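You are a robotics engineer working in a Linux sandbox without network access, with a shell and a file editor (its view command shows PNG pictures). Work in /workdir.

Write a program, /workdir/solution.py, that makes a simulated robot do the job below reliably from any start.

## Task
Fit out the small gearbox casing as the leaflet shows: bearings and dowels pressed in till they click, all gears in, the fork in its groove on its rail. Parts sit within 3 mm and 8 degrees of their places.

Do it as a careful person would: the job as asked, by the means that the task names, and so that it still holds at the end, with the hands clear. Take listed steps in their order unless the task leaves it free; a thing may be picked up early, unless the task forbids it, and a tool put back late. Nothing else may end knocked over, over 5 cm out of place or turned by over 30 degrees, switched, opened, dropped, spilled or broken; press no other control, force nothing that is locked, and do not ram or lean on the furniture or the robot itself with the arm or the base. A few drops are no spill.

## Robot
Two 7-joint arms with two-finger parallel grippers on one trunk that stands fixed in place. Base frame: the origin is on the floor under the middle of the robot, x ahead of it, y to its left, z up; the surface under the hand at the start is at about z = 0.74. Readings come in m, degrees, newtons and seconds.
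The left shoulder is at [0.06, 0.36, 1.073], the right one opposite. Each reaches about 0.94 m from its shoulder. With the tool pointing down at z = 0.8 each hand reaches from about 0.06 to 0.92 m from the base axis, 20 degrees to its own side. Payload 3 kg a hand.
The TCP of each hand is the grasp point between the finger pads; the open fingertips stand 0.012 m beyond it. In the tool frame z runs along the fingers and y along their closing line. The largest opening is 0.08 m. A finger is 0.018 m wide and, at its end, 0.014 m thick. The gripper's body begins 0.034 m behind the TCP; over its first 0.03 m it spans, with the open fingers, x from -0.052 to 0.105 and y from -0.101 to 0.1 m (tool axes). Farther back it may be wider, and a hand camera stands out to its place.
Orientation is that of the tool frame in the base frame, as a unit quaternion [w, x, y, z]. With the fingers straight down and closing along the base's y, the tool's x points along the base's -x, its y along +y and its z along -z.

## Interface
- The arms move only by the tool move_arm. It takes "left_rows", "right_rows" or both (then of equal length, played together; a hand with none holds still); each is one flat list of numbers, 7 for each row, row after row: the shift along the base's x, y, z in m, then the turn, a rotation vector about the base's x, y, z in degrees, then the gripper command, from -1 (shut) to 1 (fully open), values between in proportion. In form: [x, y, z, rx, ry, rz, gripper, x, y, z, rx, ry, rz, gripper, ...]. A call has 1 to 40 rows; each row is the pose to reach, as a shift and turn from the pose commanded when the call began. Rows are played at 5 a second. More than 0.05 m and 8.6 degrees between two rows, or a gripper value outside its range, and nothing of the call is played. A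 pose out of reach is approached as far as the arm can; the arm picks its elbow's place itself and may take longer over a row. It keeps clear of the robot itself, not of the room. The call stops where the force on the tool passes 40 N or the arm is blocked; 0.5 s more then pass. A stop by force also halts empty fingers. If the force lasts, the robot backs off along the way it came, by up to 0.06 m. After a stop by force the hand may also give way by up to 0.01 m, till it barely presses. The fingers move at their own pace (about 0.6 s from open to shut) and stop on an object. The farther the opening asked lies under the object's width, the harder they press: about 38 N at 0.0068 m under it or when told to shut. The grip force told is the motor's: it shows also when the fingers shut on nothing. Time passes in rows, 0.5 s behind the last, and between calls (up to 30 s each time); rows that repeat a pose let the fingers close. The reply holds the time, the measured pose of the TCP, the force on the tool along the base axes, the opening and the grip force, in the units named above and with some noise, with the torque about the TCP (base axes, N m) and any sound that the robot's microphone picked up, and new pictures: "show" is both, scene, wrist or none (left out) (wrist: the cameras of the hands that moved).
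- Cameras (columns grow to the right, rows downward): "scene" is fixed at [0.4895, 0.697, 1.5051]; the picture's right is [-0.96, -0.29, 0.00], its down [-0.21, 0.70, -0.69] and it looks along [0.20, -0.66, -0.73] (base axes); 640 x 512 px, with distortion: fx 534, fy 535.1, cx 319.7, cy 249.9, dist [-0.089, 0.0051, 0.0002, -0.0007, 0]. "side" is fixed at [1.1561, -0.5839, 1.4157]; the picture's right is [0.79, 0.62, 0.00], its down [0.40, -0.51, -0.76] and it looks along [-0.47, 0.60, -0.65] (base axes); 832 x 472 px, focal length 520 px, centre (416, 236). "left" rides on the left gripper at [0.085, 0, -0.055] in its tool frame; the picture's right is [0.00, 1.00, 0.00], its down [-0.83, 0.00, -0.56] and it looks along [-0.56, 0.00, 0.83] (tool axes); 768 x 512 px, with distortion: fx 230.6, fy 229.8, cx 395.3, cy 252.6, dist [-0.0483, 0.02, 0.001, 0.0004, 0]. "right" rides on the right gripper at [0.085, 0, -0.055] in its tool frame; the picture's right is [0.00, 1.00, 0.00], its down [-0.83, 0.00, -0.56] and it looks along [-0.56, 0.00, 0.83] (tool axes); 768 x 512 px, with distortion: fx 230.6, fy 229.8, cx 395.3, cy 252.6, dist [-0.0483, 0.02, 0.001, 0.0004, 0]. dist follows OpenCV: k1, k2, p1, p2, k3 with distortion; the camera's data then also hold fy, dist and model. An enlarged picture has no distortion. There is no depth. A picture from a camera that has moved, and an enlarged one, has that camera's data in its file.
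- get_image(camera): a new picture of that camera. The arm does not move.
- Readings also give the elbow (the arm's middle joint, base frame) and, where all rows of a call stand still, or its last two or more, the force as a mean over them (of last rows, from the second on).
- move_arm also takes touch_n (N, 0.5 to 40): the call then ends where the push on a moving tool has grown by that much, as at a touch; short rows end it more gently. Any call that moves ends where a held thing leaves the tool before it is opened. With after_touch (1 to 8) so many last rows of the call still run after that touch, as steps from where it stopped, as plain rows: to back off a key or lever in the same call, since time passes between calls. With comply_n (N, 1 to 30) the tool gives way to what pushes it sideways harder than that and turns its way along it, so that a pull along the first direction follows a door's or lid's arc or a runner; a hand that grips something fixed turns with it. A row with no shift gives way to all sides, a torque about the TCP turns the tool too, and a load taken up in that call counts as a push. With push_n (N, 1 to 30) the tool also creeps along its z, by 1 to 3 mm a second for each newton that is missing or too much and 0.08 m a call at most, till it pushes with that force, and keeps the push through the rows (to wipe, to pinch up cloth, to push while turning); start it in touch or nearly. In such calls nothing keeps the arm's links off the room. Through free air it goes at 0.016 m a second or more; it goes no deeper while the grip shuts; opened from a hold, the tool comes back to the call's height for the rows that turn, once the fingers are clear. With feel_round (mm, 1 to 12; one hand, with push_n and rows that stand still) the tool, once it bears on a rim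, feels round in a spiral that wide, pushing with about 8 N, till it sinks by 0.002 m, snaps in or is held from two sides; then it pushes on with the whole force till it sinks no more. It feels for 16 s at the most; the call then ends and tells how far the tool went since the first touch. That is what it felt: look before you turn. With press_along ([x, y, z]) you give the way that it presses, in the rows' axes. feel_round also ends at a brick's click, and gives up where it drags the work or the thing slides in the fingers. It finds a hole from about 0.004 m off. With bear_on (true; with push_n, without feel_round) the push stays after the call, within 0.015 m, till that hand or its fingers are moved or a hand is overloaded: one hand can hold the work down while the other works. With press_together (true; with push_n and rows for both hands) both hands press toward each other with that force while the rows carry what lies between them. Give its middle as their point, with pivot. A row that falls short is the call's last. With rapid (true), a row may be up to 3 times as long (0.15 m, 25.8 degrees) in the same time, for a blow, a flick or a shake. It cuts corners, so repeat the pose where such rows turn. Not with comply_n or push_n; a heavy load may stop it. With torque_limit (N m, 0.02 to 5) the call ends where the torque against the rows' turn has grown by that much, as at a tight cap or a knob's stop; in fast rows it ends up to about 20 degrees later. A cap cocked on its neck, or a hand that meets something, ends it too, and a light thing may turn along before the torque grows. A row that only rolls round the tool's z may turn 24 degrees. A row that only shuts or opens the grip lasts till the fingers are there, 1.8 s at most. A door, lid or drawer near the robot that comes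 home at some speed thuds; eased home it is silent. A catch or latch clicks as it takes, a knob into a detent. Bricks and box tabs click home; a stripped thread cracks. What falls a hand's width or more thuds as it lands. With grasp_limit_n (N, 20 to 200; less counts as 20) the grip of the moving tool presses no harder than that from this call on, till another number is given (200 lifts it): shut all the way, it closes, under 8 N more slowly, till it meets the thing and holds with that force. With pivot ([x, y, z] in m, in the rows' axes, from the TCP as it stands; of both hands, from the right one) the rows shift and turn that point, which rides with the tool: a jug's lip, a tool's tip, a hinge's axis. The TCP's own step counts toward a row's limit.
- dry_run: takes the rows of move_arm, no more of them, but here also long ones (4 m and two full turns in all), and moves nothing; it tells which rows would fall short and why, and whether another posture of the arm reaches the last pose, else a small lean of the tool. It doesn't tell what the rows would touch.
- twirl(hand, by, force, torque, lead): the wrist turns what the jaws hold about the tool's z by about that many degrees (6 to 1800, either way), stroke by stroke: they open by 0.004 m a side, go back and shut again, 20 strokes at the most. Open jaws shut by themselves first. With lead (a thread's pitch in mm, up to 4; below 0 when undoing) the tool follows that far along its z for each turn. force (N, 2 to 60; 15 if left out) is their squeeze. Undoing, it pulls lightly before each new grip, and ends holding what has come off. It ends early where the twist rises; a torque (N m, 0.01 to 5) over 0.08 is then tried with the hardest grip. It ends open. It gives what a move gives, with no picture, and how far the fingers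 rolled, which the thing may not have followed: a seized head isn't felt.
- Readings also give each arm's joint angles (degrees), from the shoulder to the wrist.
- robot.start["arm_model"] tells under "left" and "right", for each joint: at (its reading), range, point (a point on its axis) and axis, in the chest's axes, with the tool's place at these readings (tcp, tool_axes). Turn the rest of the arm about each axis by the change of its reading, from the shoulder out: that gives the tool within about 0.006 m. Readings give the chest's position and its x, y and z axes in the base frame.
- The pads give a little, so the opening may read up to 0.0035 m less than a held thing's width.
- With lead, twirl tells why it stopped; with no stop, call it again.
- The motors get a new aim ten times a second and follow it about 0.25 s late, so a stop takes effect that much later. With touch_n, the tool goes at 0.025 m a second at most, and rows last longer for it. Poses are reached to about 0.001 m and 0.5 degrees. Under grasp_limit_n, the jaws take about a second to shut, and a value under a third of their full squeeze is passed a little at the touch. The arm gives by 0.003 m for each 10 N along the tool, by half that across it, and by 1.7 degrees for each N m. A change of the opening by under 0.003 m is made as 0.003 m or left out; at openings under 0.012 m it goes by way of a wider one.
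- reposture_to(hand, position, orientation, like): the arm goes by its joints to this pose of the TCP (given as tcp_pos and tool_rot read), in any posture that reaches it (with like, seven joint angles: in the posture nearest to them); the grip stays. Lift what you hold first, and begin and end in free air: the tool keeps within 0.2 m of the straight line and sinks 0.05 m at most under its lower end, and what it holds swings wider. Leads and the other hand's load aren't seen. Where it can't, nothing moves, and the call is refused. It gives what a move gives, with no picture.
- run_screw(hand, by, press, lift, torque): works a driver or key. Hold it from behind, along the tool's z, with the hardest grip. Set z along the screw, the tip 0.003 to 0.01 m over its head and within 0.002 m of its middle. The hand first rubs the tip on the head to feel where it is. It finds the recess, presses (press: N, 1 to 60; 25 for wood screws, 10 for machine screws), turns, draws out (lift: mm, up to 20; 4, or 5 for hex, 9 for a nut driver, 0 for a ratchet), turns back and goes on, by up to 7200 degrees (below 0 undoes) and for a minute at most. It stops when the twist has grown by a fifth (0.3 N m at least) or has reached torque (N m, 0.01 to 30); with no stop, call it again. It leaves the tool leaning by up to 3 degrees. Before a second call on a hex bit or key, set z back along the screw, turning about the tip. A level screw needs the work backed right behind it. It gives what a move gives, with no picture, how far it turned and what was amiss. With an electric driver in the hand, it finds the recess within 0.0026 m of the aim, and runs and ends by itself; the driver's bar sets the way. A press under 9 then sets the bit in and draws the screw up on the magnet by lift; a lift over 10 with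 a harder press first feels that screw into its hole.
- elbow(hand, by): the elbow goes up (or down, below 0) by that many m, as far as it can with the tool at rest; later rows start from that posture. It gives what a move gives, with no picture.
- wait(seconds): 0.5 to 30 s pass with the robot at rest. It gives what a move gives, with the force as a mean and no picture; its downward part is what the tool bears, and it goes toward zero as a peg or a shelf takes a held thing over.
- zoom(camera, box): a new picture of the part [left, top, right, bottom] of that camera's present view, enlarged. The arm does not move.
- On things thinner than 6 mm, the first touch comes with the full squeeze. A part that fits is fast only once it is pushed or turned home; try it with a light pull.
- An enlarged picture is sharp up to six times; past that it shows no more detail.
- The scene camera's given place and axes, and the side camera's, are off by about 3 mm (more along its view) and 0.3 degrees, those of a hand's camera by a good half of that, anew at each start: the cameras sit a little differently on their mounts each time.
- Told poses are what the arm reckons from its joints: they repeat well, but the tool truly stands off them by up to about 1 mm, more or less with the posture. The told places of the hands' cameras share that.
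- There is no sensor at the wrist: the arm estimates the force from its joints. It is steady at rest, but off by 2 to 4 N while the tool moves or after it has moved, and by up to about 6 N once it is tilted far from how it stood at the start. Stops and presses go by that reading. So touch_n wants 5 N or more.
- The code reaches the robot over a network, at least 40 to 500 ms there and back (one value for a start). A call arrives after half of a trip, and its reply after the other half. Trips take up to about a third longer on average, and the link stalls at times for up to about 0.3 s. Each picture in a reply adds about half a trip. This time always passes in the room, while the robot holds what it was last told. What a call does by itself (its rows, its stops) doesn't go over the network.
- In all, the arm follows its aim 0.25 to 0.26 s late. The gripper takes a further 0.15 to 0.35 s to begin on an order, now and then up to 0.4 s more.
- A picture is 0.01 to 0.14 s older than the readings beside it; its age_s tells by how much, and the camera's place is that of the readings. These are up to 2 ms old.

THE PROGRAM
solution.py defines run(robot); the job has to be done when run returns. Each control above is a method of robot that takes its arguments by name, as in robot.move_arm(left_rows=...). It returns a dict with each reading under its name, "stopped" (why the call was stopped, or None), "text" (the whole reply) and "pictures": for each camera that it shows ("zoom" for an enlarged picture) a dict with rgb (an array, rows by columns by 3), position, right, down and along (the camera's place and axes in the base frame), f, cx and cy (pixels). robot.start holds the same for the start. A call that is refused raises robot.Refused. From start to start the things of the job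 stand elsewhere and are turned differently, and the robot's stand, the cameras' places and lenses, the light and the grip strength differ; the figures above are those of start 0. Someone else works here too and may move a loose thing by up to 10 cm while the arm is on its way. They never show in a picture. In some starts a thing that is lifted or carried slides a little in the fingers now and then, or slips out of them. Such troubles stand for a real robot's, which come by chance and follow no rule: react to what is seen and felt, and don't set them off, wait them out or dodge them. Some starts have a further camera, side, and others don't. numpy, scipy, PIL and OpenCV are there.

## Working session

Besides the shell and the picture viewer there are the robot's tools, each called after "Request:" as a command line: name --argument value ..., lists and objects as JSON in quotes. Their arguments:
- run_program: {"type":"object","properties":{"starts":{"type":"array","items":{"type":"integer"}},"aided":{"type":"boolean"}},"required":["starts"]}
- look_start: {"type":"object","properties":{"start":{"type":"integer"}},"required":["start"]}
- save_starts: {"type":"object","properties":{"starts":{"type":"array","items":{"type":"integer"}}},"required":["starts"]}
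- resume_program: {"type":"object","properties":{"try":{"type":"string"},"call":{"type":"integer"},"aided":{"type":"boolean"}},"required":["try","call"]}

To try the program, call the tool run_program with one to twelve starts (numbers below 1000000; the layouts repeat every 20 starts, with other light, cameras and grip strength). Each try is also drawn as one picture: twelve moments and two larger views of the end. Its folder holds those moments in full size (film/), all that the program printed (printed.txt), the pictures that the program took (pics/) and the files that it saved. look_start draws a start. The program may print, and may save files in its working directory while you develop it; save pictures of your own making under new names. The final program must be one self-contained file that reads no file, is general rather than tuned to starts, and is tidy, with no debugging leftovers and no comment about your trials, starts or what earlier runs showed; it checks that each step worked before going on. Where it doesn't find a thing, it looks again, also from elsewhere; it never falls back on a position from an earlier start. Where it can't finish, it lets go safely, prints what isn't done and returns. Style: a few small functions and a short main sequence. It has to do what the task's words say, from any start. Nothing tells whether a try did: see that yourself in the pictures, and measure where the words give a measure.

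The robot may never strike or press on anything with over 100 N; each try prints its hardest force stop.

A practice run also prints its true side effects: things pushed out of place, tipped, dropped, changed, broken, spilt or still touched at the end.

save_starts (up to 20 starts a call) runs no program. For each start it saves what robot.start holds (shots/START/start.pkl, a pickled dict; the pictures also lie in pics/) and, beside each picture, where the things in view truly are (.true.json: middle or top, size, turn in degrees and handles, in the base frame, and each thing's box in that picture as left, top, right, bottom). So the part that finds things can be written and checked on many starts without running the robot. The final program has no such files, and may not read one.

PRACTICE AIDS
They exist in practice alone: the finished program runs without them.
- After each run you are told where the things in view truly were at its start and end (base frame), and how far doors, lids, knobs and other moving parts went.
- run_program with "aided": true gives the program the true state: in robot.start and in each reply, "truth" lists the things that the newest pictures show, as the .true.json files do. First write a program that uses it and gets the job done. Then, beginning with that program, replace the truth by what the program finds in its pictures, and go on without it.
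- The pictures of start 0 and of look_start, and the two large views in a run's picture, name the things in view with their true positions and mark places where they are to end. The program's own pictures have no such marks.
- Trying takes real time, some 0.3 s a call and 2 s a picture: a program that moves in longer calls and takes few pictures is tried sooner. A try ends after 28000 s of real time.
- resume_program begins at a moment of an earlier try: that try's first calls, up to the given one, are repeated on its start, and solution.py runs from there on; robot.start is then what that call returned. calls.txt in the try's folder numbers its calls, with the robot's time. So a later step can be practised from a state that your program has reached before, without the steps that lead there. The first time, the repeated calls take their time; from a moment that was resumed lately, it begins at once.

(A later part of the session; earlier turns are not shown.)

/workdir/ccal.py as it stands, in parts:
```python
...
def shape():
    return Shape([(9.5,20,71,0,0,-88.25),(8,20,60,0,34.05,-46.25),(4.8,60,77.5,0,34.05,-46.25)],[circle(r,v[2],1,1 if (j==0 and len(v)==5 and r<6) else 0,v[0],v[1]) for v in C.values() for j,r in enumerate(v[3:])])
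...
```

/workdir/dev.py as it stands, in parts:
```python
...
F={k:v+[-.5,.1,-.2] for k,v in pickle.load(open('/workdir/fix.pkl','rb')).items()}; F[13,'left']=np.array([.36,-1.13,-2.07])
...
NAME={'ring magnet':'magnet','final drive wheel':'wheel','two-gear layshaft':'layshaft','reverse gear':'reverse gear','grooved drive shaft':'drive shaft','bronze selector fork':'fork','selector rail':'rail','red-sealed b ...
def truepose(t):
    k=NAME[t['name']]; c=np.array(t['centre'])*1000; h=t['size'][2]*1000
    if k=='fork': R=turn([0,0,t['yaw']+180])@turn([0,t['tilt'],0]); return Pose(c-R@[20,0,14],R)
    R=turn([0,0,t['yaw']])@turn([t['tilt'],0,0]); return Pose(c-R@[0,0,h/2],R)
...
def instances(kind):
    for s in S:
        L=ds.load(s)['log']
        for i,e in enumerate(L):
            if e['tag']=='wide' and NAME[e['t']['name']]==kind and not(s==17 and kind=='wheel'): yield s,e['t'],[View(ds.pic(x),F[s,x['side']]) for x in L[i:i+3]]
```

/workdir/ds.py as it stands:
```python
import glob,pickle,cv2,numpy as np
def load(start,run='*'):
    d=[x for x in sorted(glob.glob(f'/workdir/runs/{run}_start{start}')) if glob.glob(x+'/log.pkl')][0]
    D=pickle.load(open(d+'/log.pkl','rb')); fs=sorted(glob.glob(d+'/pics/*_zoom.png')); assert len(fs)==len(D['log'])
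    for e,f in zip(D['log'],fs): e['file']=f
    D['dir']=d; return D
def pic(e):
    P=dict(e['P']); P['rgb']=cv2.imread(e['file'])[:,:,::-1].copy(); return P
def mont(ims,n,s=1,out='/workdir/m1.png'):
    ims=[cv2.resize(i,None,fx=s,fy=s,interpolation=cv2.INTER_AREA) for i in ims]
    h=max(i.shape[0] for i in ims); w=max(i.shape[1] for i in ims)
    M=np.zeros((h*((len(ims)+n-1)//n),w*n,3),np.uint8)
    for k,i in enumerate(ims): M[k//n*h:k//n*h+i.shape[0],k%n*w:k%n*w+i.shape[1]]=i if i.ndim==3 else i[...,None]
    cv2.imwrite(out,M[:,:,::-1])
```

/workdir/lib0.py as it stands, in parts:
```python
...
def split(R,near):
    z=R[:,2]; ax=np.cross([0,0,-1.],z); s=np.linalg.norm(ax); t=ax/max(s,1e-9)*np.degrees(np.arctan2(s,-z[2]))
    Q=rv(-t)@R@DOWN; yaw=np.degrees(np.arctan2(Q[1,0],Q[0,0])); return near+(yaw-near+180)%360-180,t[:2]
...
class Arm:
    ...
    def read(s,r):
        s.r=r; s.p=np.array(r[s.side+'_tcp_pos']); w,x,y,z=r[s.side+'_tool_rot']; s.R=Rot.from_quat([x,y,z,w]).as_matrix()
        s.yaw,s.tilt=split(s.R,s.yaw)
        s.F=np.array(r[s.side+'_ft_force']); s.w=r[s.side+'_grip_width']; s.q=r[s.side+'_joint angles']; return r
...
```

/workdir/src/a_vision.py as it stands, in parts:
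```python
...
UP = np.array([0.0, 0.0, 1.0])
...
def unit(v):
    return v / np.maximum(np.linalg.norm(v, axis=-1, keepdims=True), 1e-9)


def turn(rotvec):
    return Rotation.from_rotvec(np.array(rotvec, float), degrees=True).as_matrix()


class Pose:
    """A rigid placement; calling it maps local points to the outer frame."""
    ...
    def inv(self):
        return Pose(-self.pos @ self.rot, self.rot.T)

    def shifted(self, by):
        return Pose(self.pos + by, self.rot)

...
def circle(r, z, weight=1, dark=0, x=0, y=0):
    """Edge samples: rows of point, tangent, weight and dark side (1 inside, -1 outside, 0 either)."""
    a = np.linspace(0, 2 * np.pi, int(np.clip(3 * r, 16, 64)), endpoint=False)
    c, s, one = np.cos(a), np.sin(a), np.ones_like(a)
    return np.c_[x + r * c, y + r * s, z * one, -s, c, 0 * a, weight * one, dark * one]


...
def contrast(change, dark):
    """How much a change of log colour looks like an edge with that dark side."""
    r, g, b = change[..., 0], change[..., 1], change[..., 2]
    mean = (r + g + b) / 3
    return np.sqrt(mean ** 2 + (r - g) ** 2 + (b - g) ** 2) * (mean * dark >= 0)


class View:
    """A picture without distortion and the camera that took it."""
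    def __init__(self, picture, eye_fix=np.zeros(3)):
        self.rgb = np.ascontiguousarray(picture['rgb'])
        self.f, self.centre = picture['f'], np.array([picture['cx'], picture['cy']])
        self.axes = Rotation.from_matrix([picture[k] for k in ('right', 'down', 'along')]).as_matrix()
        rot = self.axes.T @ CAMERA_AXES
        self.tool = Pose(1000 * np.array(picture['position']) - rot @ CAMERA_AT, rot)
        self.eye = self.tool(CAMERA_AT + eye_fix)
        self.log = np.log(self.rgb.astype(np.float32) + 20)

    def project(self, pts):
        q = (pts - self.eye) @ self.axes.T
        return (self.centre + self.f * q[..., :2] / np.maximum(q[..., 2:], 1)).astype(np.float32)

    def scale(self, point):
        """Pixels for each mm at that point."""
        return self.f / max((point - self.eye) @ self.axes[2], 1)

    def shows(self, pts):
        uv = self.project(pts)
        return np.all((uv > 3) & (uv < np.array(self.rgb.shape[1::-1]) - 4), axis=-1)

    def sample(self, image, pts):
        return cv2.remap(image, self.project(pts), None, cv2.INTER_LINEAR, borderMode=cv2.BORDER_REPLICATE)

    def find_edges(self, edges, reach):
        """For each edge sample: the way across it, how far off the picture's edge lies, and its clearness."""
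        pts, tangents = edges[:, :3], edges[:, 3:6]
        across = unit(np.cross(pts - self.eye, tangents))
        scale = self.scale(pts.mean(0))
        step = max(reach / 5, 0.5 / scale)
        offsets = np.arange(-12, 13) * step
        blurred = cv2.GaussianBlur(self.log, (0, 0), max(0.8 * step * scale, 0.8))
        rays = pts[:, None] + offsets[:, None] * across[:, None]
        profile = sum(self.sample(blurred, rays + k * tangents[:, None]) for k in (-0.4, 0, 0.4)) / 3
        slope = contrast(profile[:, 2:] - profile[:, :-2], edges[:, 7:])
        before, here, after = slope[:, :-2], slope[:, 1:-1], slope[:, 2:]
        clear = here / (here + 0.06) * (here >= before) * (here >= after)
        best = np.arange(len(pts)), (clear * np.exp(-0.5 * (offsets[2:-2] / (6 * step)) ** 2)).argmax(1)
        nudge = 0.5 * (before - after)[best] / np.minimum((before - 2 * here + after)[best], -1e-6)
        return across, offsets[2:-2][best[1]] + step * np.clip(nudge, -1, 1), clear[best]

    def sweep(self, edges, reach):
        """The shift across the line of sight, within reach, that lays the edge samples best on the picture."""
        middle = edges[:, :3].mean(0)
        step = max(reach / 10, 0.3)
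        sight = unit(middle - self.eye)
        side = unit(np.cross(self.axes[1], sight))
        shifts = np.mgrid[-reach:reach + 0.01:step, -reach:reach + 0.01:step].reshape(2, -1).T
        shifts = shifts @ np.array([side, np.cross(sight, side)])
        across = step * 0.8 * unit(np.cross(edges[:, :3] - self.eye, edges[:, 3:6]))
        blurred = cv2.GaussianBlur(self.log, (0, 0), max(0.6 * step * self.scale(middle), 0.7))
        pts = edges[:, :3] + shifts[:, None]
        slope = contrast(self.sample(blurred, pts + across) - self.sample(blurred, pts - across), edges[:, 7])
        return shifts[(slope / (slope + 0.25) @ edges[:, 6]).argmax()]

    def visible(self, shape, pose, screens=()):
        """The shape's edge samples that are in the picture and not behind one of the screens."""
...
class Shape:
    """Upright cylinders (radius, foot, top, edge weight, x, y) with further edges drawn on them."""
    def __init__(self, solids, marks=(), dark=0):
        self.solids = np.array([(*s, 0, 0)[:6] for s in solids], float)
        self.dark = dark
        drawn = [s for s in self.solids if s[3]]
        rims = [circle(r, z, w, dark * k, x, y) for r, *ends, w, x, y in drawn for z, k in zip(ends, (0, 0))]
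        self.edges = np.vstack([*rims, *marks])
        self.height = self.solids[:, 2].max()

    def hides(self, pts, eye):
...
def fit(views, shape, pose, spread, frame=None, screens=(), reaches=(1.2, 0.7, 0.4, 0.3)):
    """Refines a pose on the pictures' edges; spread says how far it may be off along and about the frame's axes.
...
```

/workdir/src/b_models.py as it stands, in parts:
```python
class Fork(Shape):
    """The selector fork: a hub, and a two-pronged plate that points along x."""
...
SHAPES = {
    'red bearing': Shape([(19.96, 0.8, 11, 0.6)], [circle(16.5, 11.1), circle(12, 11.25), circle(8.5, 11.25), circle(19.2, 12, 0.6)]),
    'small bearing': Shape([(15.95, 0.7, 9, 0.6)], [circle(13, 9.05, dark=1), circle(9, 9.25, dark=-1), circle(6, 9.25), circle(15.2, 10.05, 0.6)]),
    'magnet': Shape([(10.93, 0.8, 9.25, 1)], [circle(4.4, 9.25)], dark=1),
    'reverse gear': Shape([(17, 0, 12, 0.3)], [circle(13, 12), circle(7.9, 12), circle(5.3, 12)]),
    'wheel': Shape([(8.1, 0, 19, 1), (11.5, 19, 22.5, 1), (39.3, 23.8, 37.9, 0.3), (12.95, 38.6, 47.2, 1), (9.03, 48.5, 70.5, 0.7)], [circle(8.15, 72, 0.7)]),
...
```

View /workdir/m1.png

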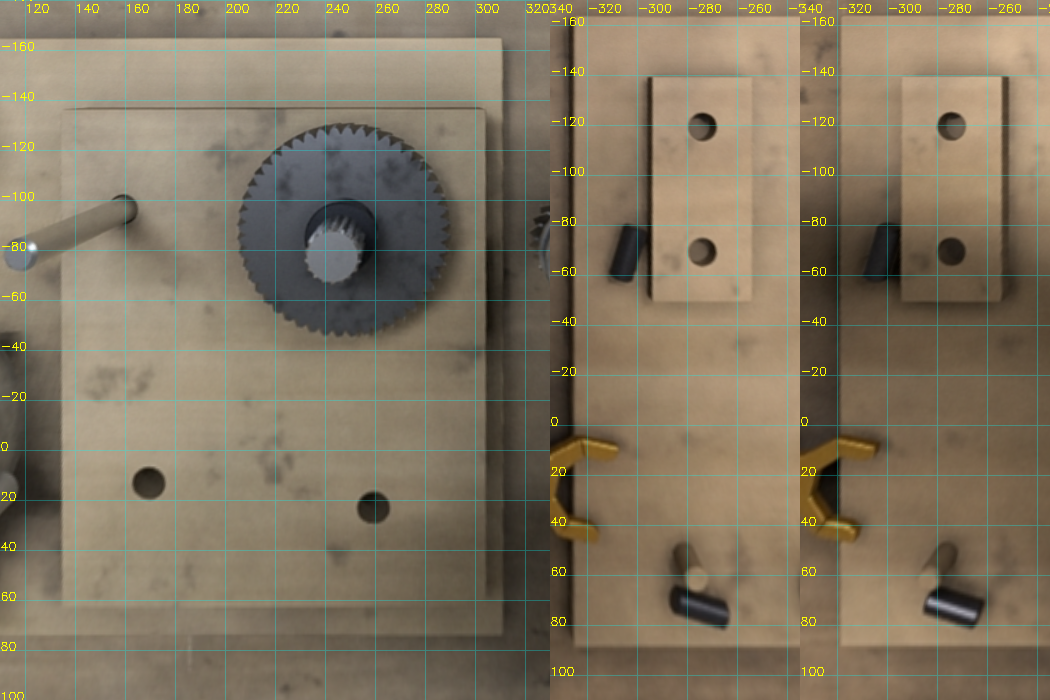

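```bash
cd /workdir
python3 - <<'EOF'
s=open('src/a_vision.py').read()
s=s.replace("""        self.log = np.log(self.rgb.astype(np.float32) + 20)
""","""        self.log = np.log(self.rgb.astype(np.float32) + 20)
        self.blurs = {}
""")
s=s.replace("""    def sample(self, image, pts):""","""    def ground_point(self, uv, z):
        ray = np.append((np.array(uv) - self.centre) / self.f, 1) @ self.axes
        return self.eye + ray * (z - self.eye[2]) / min(ray[2], -1e-3)

    def blurred(self, sigma):
        level = max(0, round(2 * np.log2(sigma / 0.8)))
        if level not in self.blurs:
            self.blurs[level] = cv2.GaussianBlur(self.log, (0, 0), 0.8 * 2 ** (level / 2))
        return self.blurs[level]

    def colours(self):
        \"\"\"How grey, red and bronze each pixel is, as against the wood around.\"\"\"
        r, g, b = cv2.split(cv2.GaussianBlur(np.log(self.rgb.astype(np.float32) + 3), (0, 0), 1.2))
        warm = r - b - np.percentile((r - b)[::4, ::4], 70)
        red = np.clip((r - 2 * g + b - 0.3) / 0.3, 0, 1)
        return {'grey': np.clip((-warm - 0.13) / 0.15, 0, 1), 'red': red,
                'bronze': np.clip((g - b - np.median((g - b)[::4, ::4]) - 0.3) / 0.3, 0, 1) * (1 - red)}

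    def sample(self, image, pts):""")
s=s.replace("cv2.GaussianBlur(self.log, (0, 0), max(0.8 * step * scale, 0.8))","self.blurred(0.8 * step * scale)").replace("cv2.GaussianBlur(self.log, (0, 0), max(0.6 * step * self.scale(middle), 0.7))","self.blurred(0.6 * step * self.scale(middle))")
s=s.replace("""        drawn = [s for s in self.solids if s[3]]
        rims = [circle(r, z, w, dark * k, x, y) for r, *ends, w, x, y in drawn for z, k in zip(ends, (0, 0))]
        self.edges = np.vstack([*rims, *marks])
        self.height = self.solids[:, 2].max()
""","""        rims = [circle(r, z, w, 0, x, y) for r, *ends, w, x, y in self.solids if w for z in ends]
        self.edges = np.vstack([*rims, *marks])
        self.height = self.solids[:, 2].max()
        self.skin = np.vstack([circle(r, z, x=x, y=y)[:, :3] for r, foot, top, _, x, y in self.solids
                               for z in np.linspace(foot, top, 2 + int((top - foot) / 6))])
""")
open('src/a_vision.py','w').write(s)
s=open('src/b_models.py').read()
s=s[:s.index('SHAPES')]+'''class Kind:
    """A kind of part: its shape, a ring of points that shows its colour, and the tilts at which it can rest."""

    def __init__(self, name, shape, colour, core, tilts, two_way=False):
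        self.name, self.shape, self.colour, self.tilts, self.two_way = name, shape, colour, tilts, two_way
        self.core = np.vstack([circle(r, z, x=x)[::3, :3] for r, z, x in [(*c, 0)[:3] for c in core]])
        self.rim = shape.skin[np.hypot(*shape.skin[:, :2].T).argmax()]


BIG_BEARING = Kind('red bearing', Shape([(19.96, 0.8, 11, 0.6)], [
    circle(16.5, 11.1), circle(12, 11.25), circle(8.5, 11.25), circle(19.2, 12, 0.6)]),
    'red', [(14.2, 11.2)], (0, 22, 45), True)
SMALL_BEARING = Kind('small bearing', Shape([(15.95, 0.7, 9, 0.6)], [
    circle(13, 9.05, dark=1), circle(9, 9.25, dark=-1), circle(6, 9.25), circle(15.2, 10.05, 0.6)]),
    'grey', [(11, 9.2)], (0, 22, 45), True)
MAGNET = Kind('ring magnet', Shape([(10.93, 0.8, 9.25, 1)], [circle(4.4, 9.25)], dark=1),
              'grey', [(8, 10)], (0, 30), True)
REVERSE_GEAR = Kind('reverse gear', Shape([(17, 0, 12, 0.3)], [
    circle(13, 12, dark=-1), circle(7.9, 12, dark=1), circle(5.3, 12)]), 'grey', [(10.5, 12)], (0, 22, 45), True)
WHEEL = Kind('final drive wheel', Shape([
    (8.1, 0, 19, 1), (11.5, 19, 22.5, 1), (39.3, 23.8, 37.9, 0.3), (12.95, 38.6, 47.2, 1), (9.03, 48.5, 70.5, 0.7)],
    [circle(8.15, 72, 0.7)]), 'grey', [(20, 37), (34, 37)], (0, 18, 38))
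LAYSHAFT = Kind('layshaft', Shape([
    (5.6, 0, 19, 1), (7.5, 19, 22, 0), (13, 22.5, 39, 0.3), (29.3, 42.5, 53.1, 0.3), (6.97, 53.8, 74.4, 1)],
    [circle(6.15, 75.7)]), 'grey', [(13, 52), (24, 52)], (0, 20, 60))
DRIVE_SHAFT = Kind('drive shaft', Shape([
    (5.6, 0, 19, 1), (8.5, 19, 39, 1), (16.9, 39, 53.9, 0.3), (9, 54, 59, 0), (17.95, 59.5, 62.9, 1),
    (12.5, 63, 72, 0.5), (17.95, 71.9, 75.1, 1), (7.47, 76.5, 100.5, 0.7)], [circle(6.65, 101.8, 0.7)]),
    'grey', [(12, 74), (3, 62), (3, 90)], (0, 86))
FORK = Kind('selector fork', Fork(), 'bronze', [(7, 26), (5, 16, 20), (1, 16, 26)], (0, 18, 34))
RAIL = Kind('selector rail', Shape([(5, 1, 88.9, 1)], [circle(3.9, 0), circle(3.9, 90.4)]), 'grey', [(2, 89)], (0,), True)
DOWEL = Kind('dowel', Shape([(4.9, 0.95, 21.05, 1)], [circle(3.9, 0), circle(3.9, 22)], dark=1),
             'grey', [(2, 6), (2, 16)], (0, 90), True)
KINDS = [BIG_BEARING, SMALL_BEARING, MAGNET, REVERSE_GEAR, WHEEL, LAYSHAFT, DRIVE_SHAFT, FORK, RAIL, DOWEL]

# The casing's frame lies on the table under the middle bearing seat, with y toward the big seat.
TABLE_Z = 740.0
BIG_SEAT, MIDDLE_SEAT, THIRD_SEAT = (0, 51.9), (0, -0.05), (0, -46.15)
RAIL_BOSS, POST, PIN = (0, -88.2), (34.03, -46.2), (-42.95, -22.1)
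NEAR_BOSS, FAR_BOSS = (-55.95, -104.15), (62.15, 85.7)
LUGS = [(-75.8, -17.8), (-64, 42.35), (-40.3, 97.55), (17.15, 110.4), (69.6, 8.3), (71.4, -52.3), (36, -102.05),
        (-17.4, -119.2), (-59.4, -74.75)]
WALL = [(-71, -25), (-66, 10), (-58, 55), (-45, 82), (-20, 100), (5, 105), (28, 96), (45, 75), (53, 45), (60, 0),
        (66, -35), (58, -62), (30, -98), (10, -116), (-8, -118), (-25, -104), (-56, -66), (-68, -45)]
SEATS = [(BIG_SEAT, 20.25), (MIDDLE_SEAT, 16.27), (THIRD_SEAT, 16.27)]
CASING = Shape(
    [(9.5, 12, 71.3, 0, *RAIL_BOSS), (8, 12, 60.4, 0, *POST), (4.8, 60, 78, 0, *POST), (3.6, 28, 40, 0, *PIN)]
    + [(9.5, 12, 55.2, 0, *at) for at in (NEAR_BOSS, FAR_BOSS)] + [(6.5, 12, 55.5, 0, *at) for at in LUGS]
    + [(r + 4, 20, 36, 0, *at) for at, r in SEATS],
    [circle(r, z, weight, dark, *at) for places, z, outer, inner in (
        (LUGS, 55.65, 6.55, 3.1), ([NEAR_BOSS, FAR_BOSS], 55.3, 9.45, 5.33), ([RAIL_BOSS], 71.35, 9.5, 5.25))
     for at in places for r, weight, dark in ((outer, 0.7, 0), (inner, 1, 1))]
    + [circle(r + more, 36.2, weight, 0, *at) for at, r in SEATS for more, weight in ((0, 0.8), (4.05, 0.5))]
    + [circle(4.05, 78.6, 1, 0, *POST), circle(2.9, 40.25, 1, 0, *PIN)])
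# The board and what is fixed on it: x and y limits, and the height of the top.
FIXTURES = [(-165, 95, -325, 315, 12), (-135, 65, 135, 305, 33), (-140, -50, -295, -255, 20),
            (50.5, 59.5, -284.5, -275.5, 26)]
'''
open('src/b_models.py','w').write(s)
EOF
cat > src/c_detect.py <<'EOF'


def in_casing(pts, margin=0):
    """Which of these points of the casing's frame lie within its wall, seen from above."""
    corners = np.array(WALL, float)
    sides = unit(np.roll(corners, -1, 0) - corners)
    offsets = pts[..., None, :2] - corners
    return (sides[:, 0] * offsets[..., 1] - sides[:, 1] * offsets[..., 0] < margin).all(-1)


def ground(casing, pts):
    """The height of what is fixed under these points."""
    local = casing.inv()(pts)
    x, y = local[..., 0], local[..., 1]
    height = 20.0 * in_casing(local)
    for x0, x1, y0, y1, top in FIXTURES:
        height = np.maximum(height, top * ((x0 <= x) & (x <= x1) & (y0 <= y) & (y <= y1)))
    return casing.pos[2] + height


def find_casing(view):
    """The casing's pose from its grey outline and then its edges, and how well the picture bears it out."""
    cells = np.mgrid[-300:301:2, -340:341:2]
    middle = view.ground_point(np.array(view.rgb.shape[1::-1]) / 2, TABLE_Z + 50)
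    plane = middle + np.stack([*cells, 0 * cells[0]], -1)
    grey = view.sample(view.colours()['grey'], plane) * view.shows(plane)
    patch = np.stack([*np.mgrid[-150:151:2, -150:151:2], np.zeros((151, 151))], -1)
    tries = []
    for yaw in range(-180, 180, 5):
        local = patch @ turn(yaw * UP)
        template = (2.0 * in_casing(local, 3) - in_casing(local, 25)).astype(np.float32)
        _, score, _, (j, i) = cv2.minMaxLoc(cv2.matchTemplate(grey, template, cv2.TM_CCORR))
        tries.append((score, yaw, plane[i + 75, j + 75] - 50 * UP))
    results = []
    for _, yaw, pos in sorted(tries, key=lambda t: -t[0])[:5]:
        pose = Pose(pos, turn(yaw * UP))
        pose = pose.shifted(view.sweep(view.visible(CASING, pose), 10))
        results.append(fit([view], CASING, pose, (6, 6, 3, 0.2, 0.2, 4), reaches=(3, 2, 1.4, 1, 0.7)))
    return max(results, key=lambda r: r[1])


class Finder:
    """Looks for loose parts in one picture: spots by colour, coarse poses by edge direction, then a fit."""

    CELL, SPAN = 1.2, 12

    def __init__(self, view, casing):
        self.view, self.casing, self.colours = view, casing, view.colours()
        middle = view.ground_point(np.array(view.rgb.shape[1::-1]) / 2, casing.pos[2] + 20)
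        self.shrink = 1 / (self.CELL * view.scale(middle))
        log = cv2.GaussianBlur(self.small(view.log), (0, 0), 0.6)
        gx, gy = cv2.Sobel(log, -1, 1, 0, scale=0.25), cv2.Sobel(log, -1, 0, 1, scale=0.25)
        slopes = np.array([contrast(gx * np.cos(a) + gy * np.sin(a), 0) for a in np.arange(8) * np.pi / 8])
        self.busy = (slopes / (slopes + 0.25)).max(0)
        layers = [cv2.GaussianBlur(cv2.dilate(self.busy * (s / (slopes.max(0) + 1e-6)) ** 4, np.ones((2, 2))),
                                   (0, 0), 0.7) for s in slopes]
        layers = np.array(layers) - 0.5 * np.mean(layers, 0)
        layers = np.concatenate([layers, [self.small(c) for c in self.colours.values()]])
        padded = np.pad(layers, ((0, 0), (self.SPAN, self.SPAN), (self.SPAN, self.SPAN)))
        self.windows = np.lib.stride_tricks.sliding_window_view(padded, (2 * self.SPAN + 1,) * 2, (1, 2))

    def small(self, image):
        return cv2.resize(image, None, fx=self.shrink, fy=self.shrink, interpolation=cv2.INTER_AREA)

    def spots(self, colour):
        mask = self.small(self.colours[colour])
        mask = mask * np.clip(cv2.GaussianBlur(self.busy, (0, 0), 8) / 0.15, 0, 1) ** 2
        spots = []
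        for sigma, least in ((16, 0.4), (7, 0.25), (2.5, 0.3)):
            level = cv2.GaussianBlur(mask, (0, 0), sigma)
            peaks = (level == cv2.dilate(level, np.ones((15, 15)))) & (level > least)
            for v, u in np.argwhere(peaks):
                if all(np.hypot(u - a, v - b) > 8 for a, b in spots):
                    spots.append((u, v))
        return np.array(spots).reshape(-1, 2) / self.shrink

    def guesses(self, kind, spot):
        """The resting poses that put the part's coloured core on that spot."""
        near = self.view.ground_point(spot, self.casing.pos[2] + 20)
        levels = set(np.round(ground(self.casing, near + 18 * circle(1, 0)[::4, :3]), 1))
        if max(levels) > self.casing.pos[2] + 15:
            levels.add(round(self.casing.pos[2] + 12, 1))
        core = kind.core.mean(0)
        for tilt in kind.tilts:
            reach = kind.rim[0] if kind is FORK else np.sin(np.radians(tilt)) * kind.shape.height / 2
            count = max(8, int(reach)) if tilt or kind is FORK else 1
            for yaw in np.arange(count) * 360 / count:
                rot = turn(yaw * UP) @ turn((0, tilt, 0))
                rise = (rot @ core)[2] - (kind.shape.skin @ rot[2]).min()
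                for level in levels:
                    yield Pose(self.view.ground_point(spot, level + rise) - rot @ core, rot)

    def match(self, kind, pose):
        """Slides a guess over the picture; returns its best score and pose."""
        view = self.view
        edges, core = view.visible(kind.shape, pose), pose(kind.core)
        if len(edges) < 10 or not view.shows(core).all():
            return 0, pose
        uv = view.project(edges[:, :3])
        along = view.project(edges[:, :3] + edges[:, 3:6]) - uv
        layer = np.round(np.arctan2(along[:, 0], -along[:, 1]) / np.pi * 8).astype(int) % 8
        u, v = (uv * self.shrink).astype(int).T
        score = np.tensordot(np.sqrt(edges[:, 6]), self.windows[layer, v, u], 1) / np.sqrt(edges[:, 6]).sum()
        u, v = (view.project(core) * self.shrink).astype(int).T
        score *= np.minimum(self.windows[8 + list(self.colours).index(kind.colour), v, u].mean(0) / 0.6, 1)
        shift = np.array(np.unravel_index(score.argmax(), score.shape)[::-1]) - self.SPAN
        middle = core.mean(0)
        moved = view.ground_point(view.project(middle) + shift / self.shrink, middle[2])
        return score.max(), pose.shifted(moved - middle)

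    def parts(self, kinds, inside=False):
        """Parts as (kind, pose, score), best first; with inside, those over the casing as well."""
        found = []
        for colour in {kind.colour for kind in kinds}:
            for spot in self.spots(colour):
                rim, foot = (self.casing.inv()(self.view.ground_point(spot, self.casing.pos[2] + z)) for z in (55, 25))
                if colour == 'grey' and not inside and (in_casing(rim, 4) or in_casing(foot)):
                    continue
                if np.abs(foot[:2]).max() > 700:
                    continue
                for kind in (k for k in kinds if k.colour == colour):
                    matches = sorted((self.match(kind, p) for p in self.guesses(kind, spot)), key=lambda m: -m[0])
                    for score, pose in matches[:2]:
                        if score > max(0.12, 0.8 * matches[0][0]):
                            pose, quality = fit([self.view], kind.shape, pose, (3, 3, 4, 5, 5, 5), reaches=(1.8, 1.2, 0.8))
                            found.append((kind, pose, quality, score))
        return sorted(found, key=lambda f: -f[2])
EOF
python3 - <<'EOF'
s=open('/workdir/dev.py').read()
s=s.replace("NAME={","_N={").replace("def truepose","KIND={'magnet':MAGNET,'wheel':WHEEL,'layshaft':LAYSHAFT,'reverse gear':REVERSE_GEAR,'drive shaft':DRIVE_SHAFT,'fork':FORK,'rail':RAIL,'red bearing':BIG_BEARING,'small bearing':SMALL_BEARING,'dowel':DOWEL}; NAME=_N; SHAPES={k:v.shape for k,v in KIND.items()}\ndef mid(kind,p): return p([20,0,14] if kind is FORK else [0,0,kind.shape.height/2])\ndef truepose")
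open('/workdir/dev.py','w').write(s)
EOF
cat > tdet.py <<'EOF'
from dev import *
import time,collections
from multiprocessing import Pool
cv2.setNumThreads(1)
def one(s):
    D=ds.load(s); C=Pose([*(D['B']*1000+[35,5]),740]); out=[]; T=[(KIND[NAME[t['name']]],np.array(t['centre'])*1000,t) for t in D['parts']]
    for i,e in enumerate([e for e in D['log'] if e['tag']=='survey']):
        v=View(ds.pic(e),F[s,e['side']]); t0=time.time(); R=Finder(v,C).parts(KINDS); dt=time.time()-t0
        for k,p,q,sc in R:
            d=[np.linalg.norm(mid(k,p)-c) for kk,c,t in T]; j=int(np.argmin(d)); good=[j for j in range(len(T)) if T[j][0] is k and d[j]<12]
            out.append((s,i,k.name,q,sc,good[0] if good else -1,T[j][0].name,d[j],p.tilt,dt,(mid(k,p)-C.pos).round()))
    return out,[(s,j,T[j][0].name,T[j][2]['tilt']) for j in range(len(T))]
with Pool(2) as P: R=P.map(one,S)
O=sum((r[0] for r in R),[]); T=sum((r[1] for r in R),[]); print('time',np.percentile([o[9] for o in O],[50,100]))
for k in KINDS:
    b=sorted((max([(round(o[3],2),round(float(o[4]),2)) for o in O if o[0]==s and o[5]==j],default=(0,0)),s,t) for s,j,n,t in T if n==k.name)
    print(k.name,'worst true',b[:4],'med',b[len(b)//2][0]); print('    false',[(round(o[3],2),round(float(o[4]),2),o[0],o[6][:8] if o[7]<35 else o[10].tolist()) for o in sorted((o for o in O if o[2]==k.name and o[5]<0),key=lambda o:-o[3])[:5]])
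EOF
time python3 tdet.py
```

```text
time [3.99186802 9.1223464 ]
red bearing worst true [((0.59, 0.52), 4, 0), ((0.6, 0.52), 7, 0), ((0.6, 0.54), 16, 0), ((0.62, 0.4), 5, 0)] med (0.63, 0.49)
    false [(0.34, 0.37, 5, 'red bear')]
small bearing worst true [((0.56, 0.44), 0, 0), ((0.56, 0.44), 9, 0), ((0.57, 0.47), 1, 0), ((0.58, 0.43), 8, 0)] med (0.61, 0.38)
    false [(0.53, 0.31, 16, [74.0, 698.0, 15.0]), (0.53, 0.31, 5, [32.0, 698.0, 15.0]), (0.53, 0.29, 16, [46.0, 698.0, 15.0]), (0.52, 0.34, 17, [69.0, 698.0, 14.0]), (0.52, 0.28, 18, [91.0, 678.0, 15.0])]
ring magnet worst true [((0.55, 0.45), 9, 0), ((0.59, 0.47), 8, 0), ((0.61, 0.46), 0, 0), ((0.63, 0.46), 13, 0)] med (0.64, 0.48)
    false [(0.58, 0.28, 7, [111.0, -248.0, 7.0]), (0.56, 0.51, 7, 'small be'), (0.55, 0.49, 1, 'small be'), (0.55, 0.49, 1, 'small be'), (0.54, 0.51, 7, 'small be')]
reverse gear worst true [((0.6, 0.49), 9, 0), ((0.64, 0.5), 4, 0), ((0.66, 0.51), 0, 0), ((0.66, 0.51), 8, 0)] med (0.75, 0.42)
    false [(0.56, 0.27, 18, [33.0, 675.0, 18.0]), (0.56, 0.43, 7, [105.0, -231.0, 14.0]), (0.56, 0.26, 18, [73.0, 675.0, 17.0]), (0.54, 0.27, 5, [27.0, 695.0, 18.0]), (0.54, 0.28, 1, [73.0, 695.0, 17.0])]
final drive wheel worst true [((0.49, 0.4), 15, 38), ((0.51, 0.26), 4, 1), ((0.52, 0.33), 0, 38), ((0.52, 0.34), 1, 38)] med (0.53, 0.3)
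    false [(0.45, 0.35, 5, 'final dr'), (0.44, 0.28, 5, 'final dr'), (0.43, 0.34, 9, 'final dr'), (0.43, 0.26, 13, 'final dr'), (0.42, 0.26, 7, 'final dr')]
layshaft worst true [((0.31, 0.17), 8, 3), ((0.34, 0.18), 16, 3), ((0.42, 0.2), 5, 8), ((0.46, 0.27), 4, 0)] med (0.51, 0.3)
    false [(0.59, 0.19, 15, 'small be'), (0.55, 0.38, 8, 'final dr'), (0.52, 0.13, 1, 'small be'), (0.52, 0.15, 8, 'small be'), (0.5, 0.13, 1, 'small be')]
drive shaft worst true [((0.34, 0.28), 15, 86), ((0.37, 0.29), 4, 86), ((0.4, 0.31), 0, 0), ((0.41, 0.31), 8, 0)] med (0.45, 0.33)
    false [(0.42, 0.14, 5, [-133.0, 65.0, 57.0]), (0.39, 0.27, 18, 'final dr'), (0.38, 0.32, 17, 'drive sh'), (0.38, 0.21, 8, [-139.0, 54.0, 60.0]), (0.38, 0.33, 18, 'drive sh')]
selector fork worst true [((0.46, 0.33), 0, 18), ((0.52, 0.37), 15, 34), ((0.52, 0.43), 9, 1), ((0.53, 0.45), 13, 1)] med (0.55, 0.45)
    false [(0.39, 0.32, 15, 'selector'), (0.27, 0.31, 0, 'selector')]
selector rail worst true [((0.41, 0.19), 9, 0), ((0.43, 0.21), 4, 0), ((0.44, 0.21), 0, 0), ((0.44, 0.21), 8, 0)] med (0.47, 0.23)
    false [(0.72, 0.27, 8, [-133.0, 56.0, 56.0]), (0.72, 0.28, 4, [-136.0, -142.0, 56.0]), (0.68, 0.44, 13, 'layshaft'), (0.68, 0.4, 8, [-134.0, 53.0, 56.0]), (0.68, 0.42, 13, 'layshaft')]
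dowel worst true [((0.35, 0.28), 4, 90), ((0.37, 0.31), 9, 90), ((0.38, 0.31), 8, 90), ((0.46, 0.3), 11, 90)] med (0.57, 0.36)
    false [(0.6, 0.36, 13, 'dowel'), (0.57, 0.38, 15, 'dowel'), (0.57, 0.37, 15, 'dowel'), (0.51, 0.35, 16, 'ring mag'), (0.51, 0.35, 16, 'ring mag')]
real	2m49.967s
user	5m19.060s
sys	0m0.801s
```

```bash
cd /workdir; python3 - <<'EOF'
s=open('src/c_detect.py').read()
s=s[:s.index('    def match(')]+'''    def match(self, kind, pose):
        """Slides a guess over the picture; returns its best score and pose."""
        view, core = self.view, pose(kind.core)
        if not view.shows(core).all():
            return 0, pose
        u, v = (view.project(core) * self.shrink).astype(int).T
        filled = self.windows[8 + list(self.colours).index(kind.colour), v, u].mean(0)
        if filled.max() < 0.5:
            return 0, pose
        edges = view.visible(kind.shape, pose)
        uv = view.project(edges[:, :3])
        along = view.project(edges[:, :3] + edges[:, 3:6]) - uv
        layer = np.round(np.arctan2(along[:, 0], -along[:, 1]) / np.pi * 8).astype(int) % 8
        u, v = (uv * self.shrink).astype(int).T
        weight = np.sqrt(edges[:, 6]).astype(np.float32)
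        score = np.tensordot(weight / weight.sum(), self.windows[layer, v, u], 1) * np.minimum(filled / 0.7, 1)
        shift = np.array(np.unravel_index(score.argmax(), score.shape)[::-1]) - self.SPAN
        middle = core.mean(0)
        moved = view.ground_point(view.project(middle) + shift / self.shrink, middle[2])
        return score.max(), pose.shifted(moved - middle)

    def confirm(self, kind, pose):
        """Fits a matched pose and scores it by its edges, its colour and how much of it is in the picture."""
        view = self.view
        pose, quality = fit([view], kind.shape, pose, (3, 3, 3, 5, 5, 5), reaches=(1.8, 1.2, 0.8))
        filled = view.sample(self.colours[kind.colour], pose(kind.core)[None]).mean()
        whole = view.shows(pose(kind.shape.skin)).mean()
        return Part(kind, pose, quality / kind.usual * min(filled / 0.7, 1) * whole ** 2)

    def parts(self, kinds, inside=False):
        """The parts of those kinds that are seen; with inside, those over the casing as well."""
        found = []
        for colour in {kind.colour for kind in kinds}:
            for spot in self.spots(colour):
                rim, foot = (self.casing.inv()(self.view.ground_point(spot, self.casing.pos[2] + z)) for z in (55, 25))
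                over = colour == 'grey' and (in_casing(rim, 4) or in_casing(foot))
                if over and not inside or np.abs(foot[:2]).max() > 640:
                    continue
                for kind in (k for k in kinds if k.colour == colour):
                    matches = sorted((self.match(kind, p) for p in self.guesses(kind, spot)), key=lambda m: -m[0])
                    found += [self.confirm(kind, pose) for score, pose in matches[:2]
                              if score > max(0.17, 0.85 * matches[0][0])]
        kept = []
        for part in sorted(found, key=lambda p: -(p.score - 0.6) * np.sqrt(len(p.kind.shape.edges))):
            if part.score > 0.65 and not any(other.covers(part, self.view.eye) for other in kept):
                kept.append(part)
        return kept
'''
s=s.replace('''class Finder:''','''class Part:
    """A part where it was seen; a score near 1 is as good a match as is usual for its kind."""

    def __init__(self, kind, pose, score=1.0):
        self.kind, self.pose, self.score = kind, pose, score
        self.middle = pose(kind.core.mean(0))

    def covers(self, other, eye):
        """Whether this part stands in the same place of a picture as the other."""
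        pts = other.pose(other.kind.core)
        behind = self.pose.inv()(pts + 150 * unit(pts - eye))
        return self.kind.shape.hides(behind, self.pose.inv()(eye)).mean() > 0.4


class Finder:''')
open('src/c_detect.py','w').write(s)
s=open('src/b_models.py').read()
s=s.replace("core, tilts, two_way=False):","core, usual, tilts, two_way=False):").replace("        self.core =","        self.usual = usual\n        self.core =")
for a,b in (("[(14.2, 11.2)], ",.62),("[(11, 9.2)], ",.6),("[(8, 10)], ",.64),("[(10.5, 12)], ",.68),("(34, 37)], ",.53),("(24, 52)], ",.51),("(3, 90)], ",.44),("(1, 16, 26)], ",.55),("[(2, 89)], ",.5),("(2, 16)], ",.55)): s=s.replace(a,a+str(b)+', ')
open('src/b_models.py','w').write(s)
s=open('tdet.py').read()
s=s.replace("for k,p,q,sc in R:","for k,p,q,sc in [(r.kind,r.pose,r.score,0) for r in R]:").replace("(round(o[3],2),round(float(o[4]),2))","round(float(o[3]),2)").replace("default=(0,0)","default=0").replace("round(o[3],2),round(float(o[4]),2),","round(float(o[3]),2),").replace("o[0],o[6]","o[0],o[1],o[6]")
open('tdet.py','w').write(s)
EOF
time OMP_NUM_THREADS=1 OPENBLAS_NUM_THREADS=1 python3 tdet.py; python3 -c "
from ds import *
D=load(17); L=D['log']; mont([pic(e)['rgb'] for e in L if e['tag']=='survey'][4:]+[pic(e)['rgb'] for e in L if e['t'] and 'wheel' in e['t']['name']],5,.45); print([e['file'][-12:] for e in L if e['t'] and 'wheel' in e['t']['name']])"
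```

```text
time [2.00492215 8.41767216]
red bearing worst true [(0.9, 5, 0), (0.93, 11, 0), (0.95, 4, 0), (0.97, 7, 0)] med 1.01
    false []
small bearing worst true [(0.93, 9, 0), (0.94, 11, 0), (0.95, 0, 0), (0.95, 1, 0)] med 0.99
    false [(0.86, 16, 4, [111.0, 521.0, 14.0]), (0.84, 5, 4, [109.0, 521.0, 13.0]), (0.83, 17, 4, [89.0, 520.0, 13.0]), (0.83, 16, 4, [87.0, 522.0, 12.0]), (0.83, 18, 4, [80.0, 500.0, 13.0])]
ring magnet worst true [(0.86, 9, 0), (0.92, 8, 0), (0.95, 0, 0), (0.98, 13, 0)] med 1.0
    false [(0.74, 0, 5, 'drive sh'), (0.73, 8, 5, [46.0, 212.0, 20.0]), (0.72, 18, 5, 'drive sh'), (0.71, 17, 5, 'drive sh'), (0.7, 16, 3, [-42.0, -127.0, 16.0])]
reverse gear worst true [(0.88, 9, 0), (0.94, 4, 0), (0.97, 0, 0), (0.97, 8, 0)] med 1.11
    false [(0.78, 5, 4, [85.0, 516.0, 15.0]), (0.75, 16, 4, [92.0, 518.0, 15.0]), (0.75, 16, 4, [92.0, 518.0, 15.0]), (0.75, 16, 4, [6.0, 517.0, 15.0]), (0.75, 16, 4, [6.0, 517.0, 15.0])]
final drive wheel worst true [(0.93, 15, 38), (0.94, 4, 1), (0.97, 13, 0), (0.98, 0, 38)] med 1.0
    false []
layshaft worst true [(0, 5, 8), (0, 8, 3), (0, 16, 3), (0.91, 4, 0)] med 1.0
    false [(0.72, 13, 2, 'final dr'), (0.7, 18, 2, 'final dr'), (0.7, 11, 5, 'final dr')]
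drive shaft worst true [(0.75, 15, 86), (0.82, 4, 86), (0.86, 9, 0), (0.87, 0, 0)] med 0.92
    false [(0.68, 15, 4, 'drive sh')]
selector fork worst true [(0.83, 0, 18), (0.95, 9, 1), (0.96, 15, 34), (0.97, 13, 1)] med 1.0
    false []
selector rail worst true [(0.83, 9, 0), (0.86, 4, 0), (0.88, 0, 0), (0.89, 8, 0)] med 0.95
    false [(1.27, 18, 1, [-131.0, -133.0, 55.0]), (1.15, 15, 1, [-137.0, -131.0, 55.0]), (1.12, 15, 1, [-147.0, -131.0, 55.0]), (0.85, 8, 1, [-136.0, -173.0, 57.0])]
dowel worst true [(0, 4, 90), (0.66, 13, 90), (0.67, 9, 90), (0.68, 8, 90)] med 1.01
    false [(1.08, 13, 1, 'dowel'), (1.02, 15, 1, 'dowel'), (0.9, 7, 1, 'dowel'), (0.79, 18, 1, [-41.0, -99.0, 17.0]), (0.76, 13, 1, [-42.0, -97.0, 17.0])]
['106_zoom.png', '108_zoom.png', '111_zoom.png']
real	1m43.800s
user	3m15.886s
sys	0m0.747s
```

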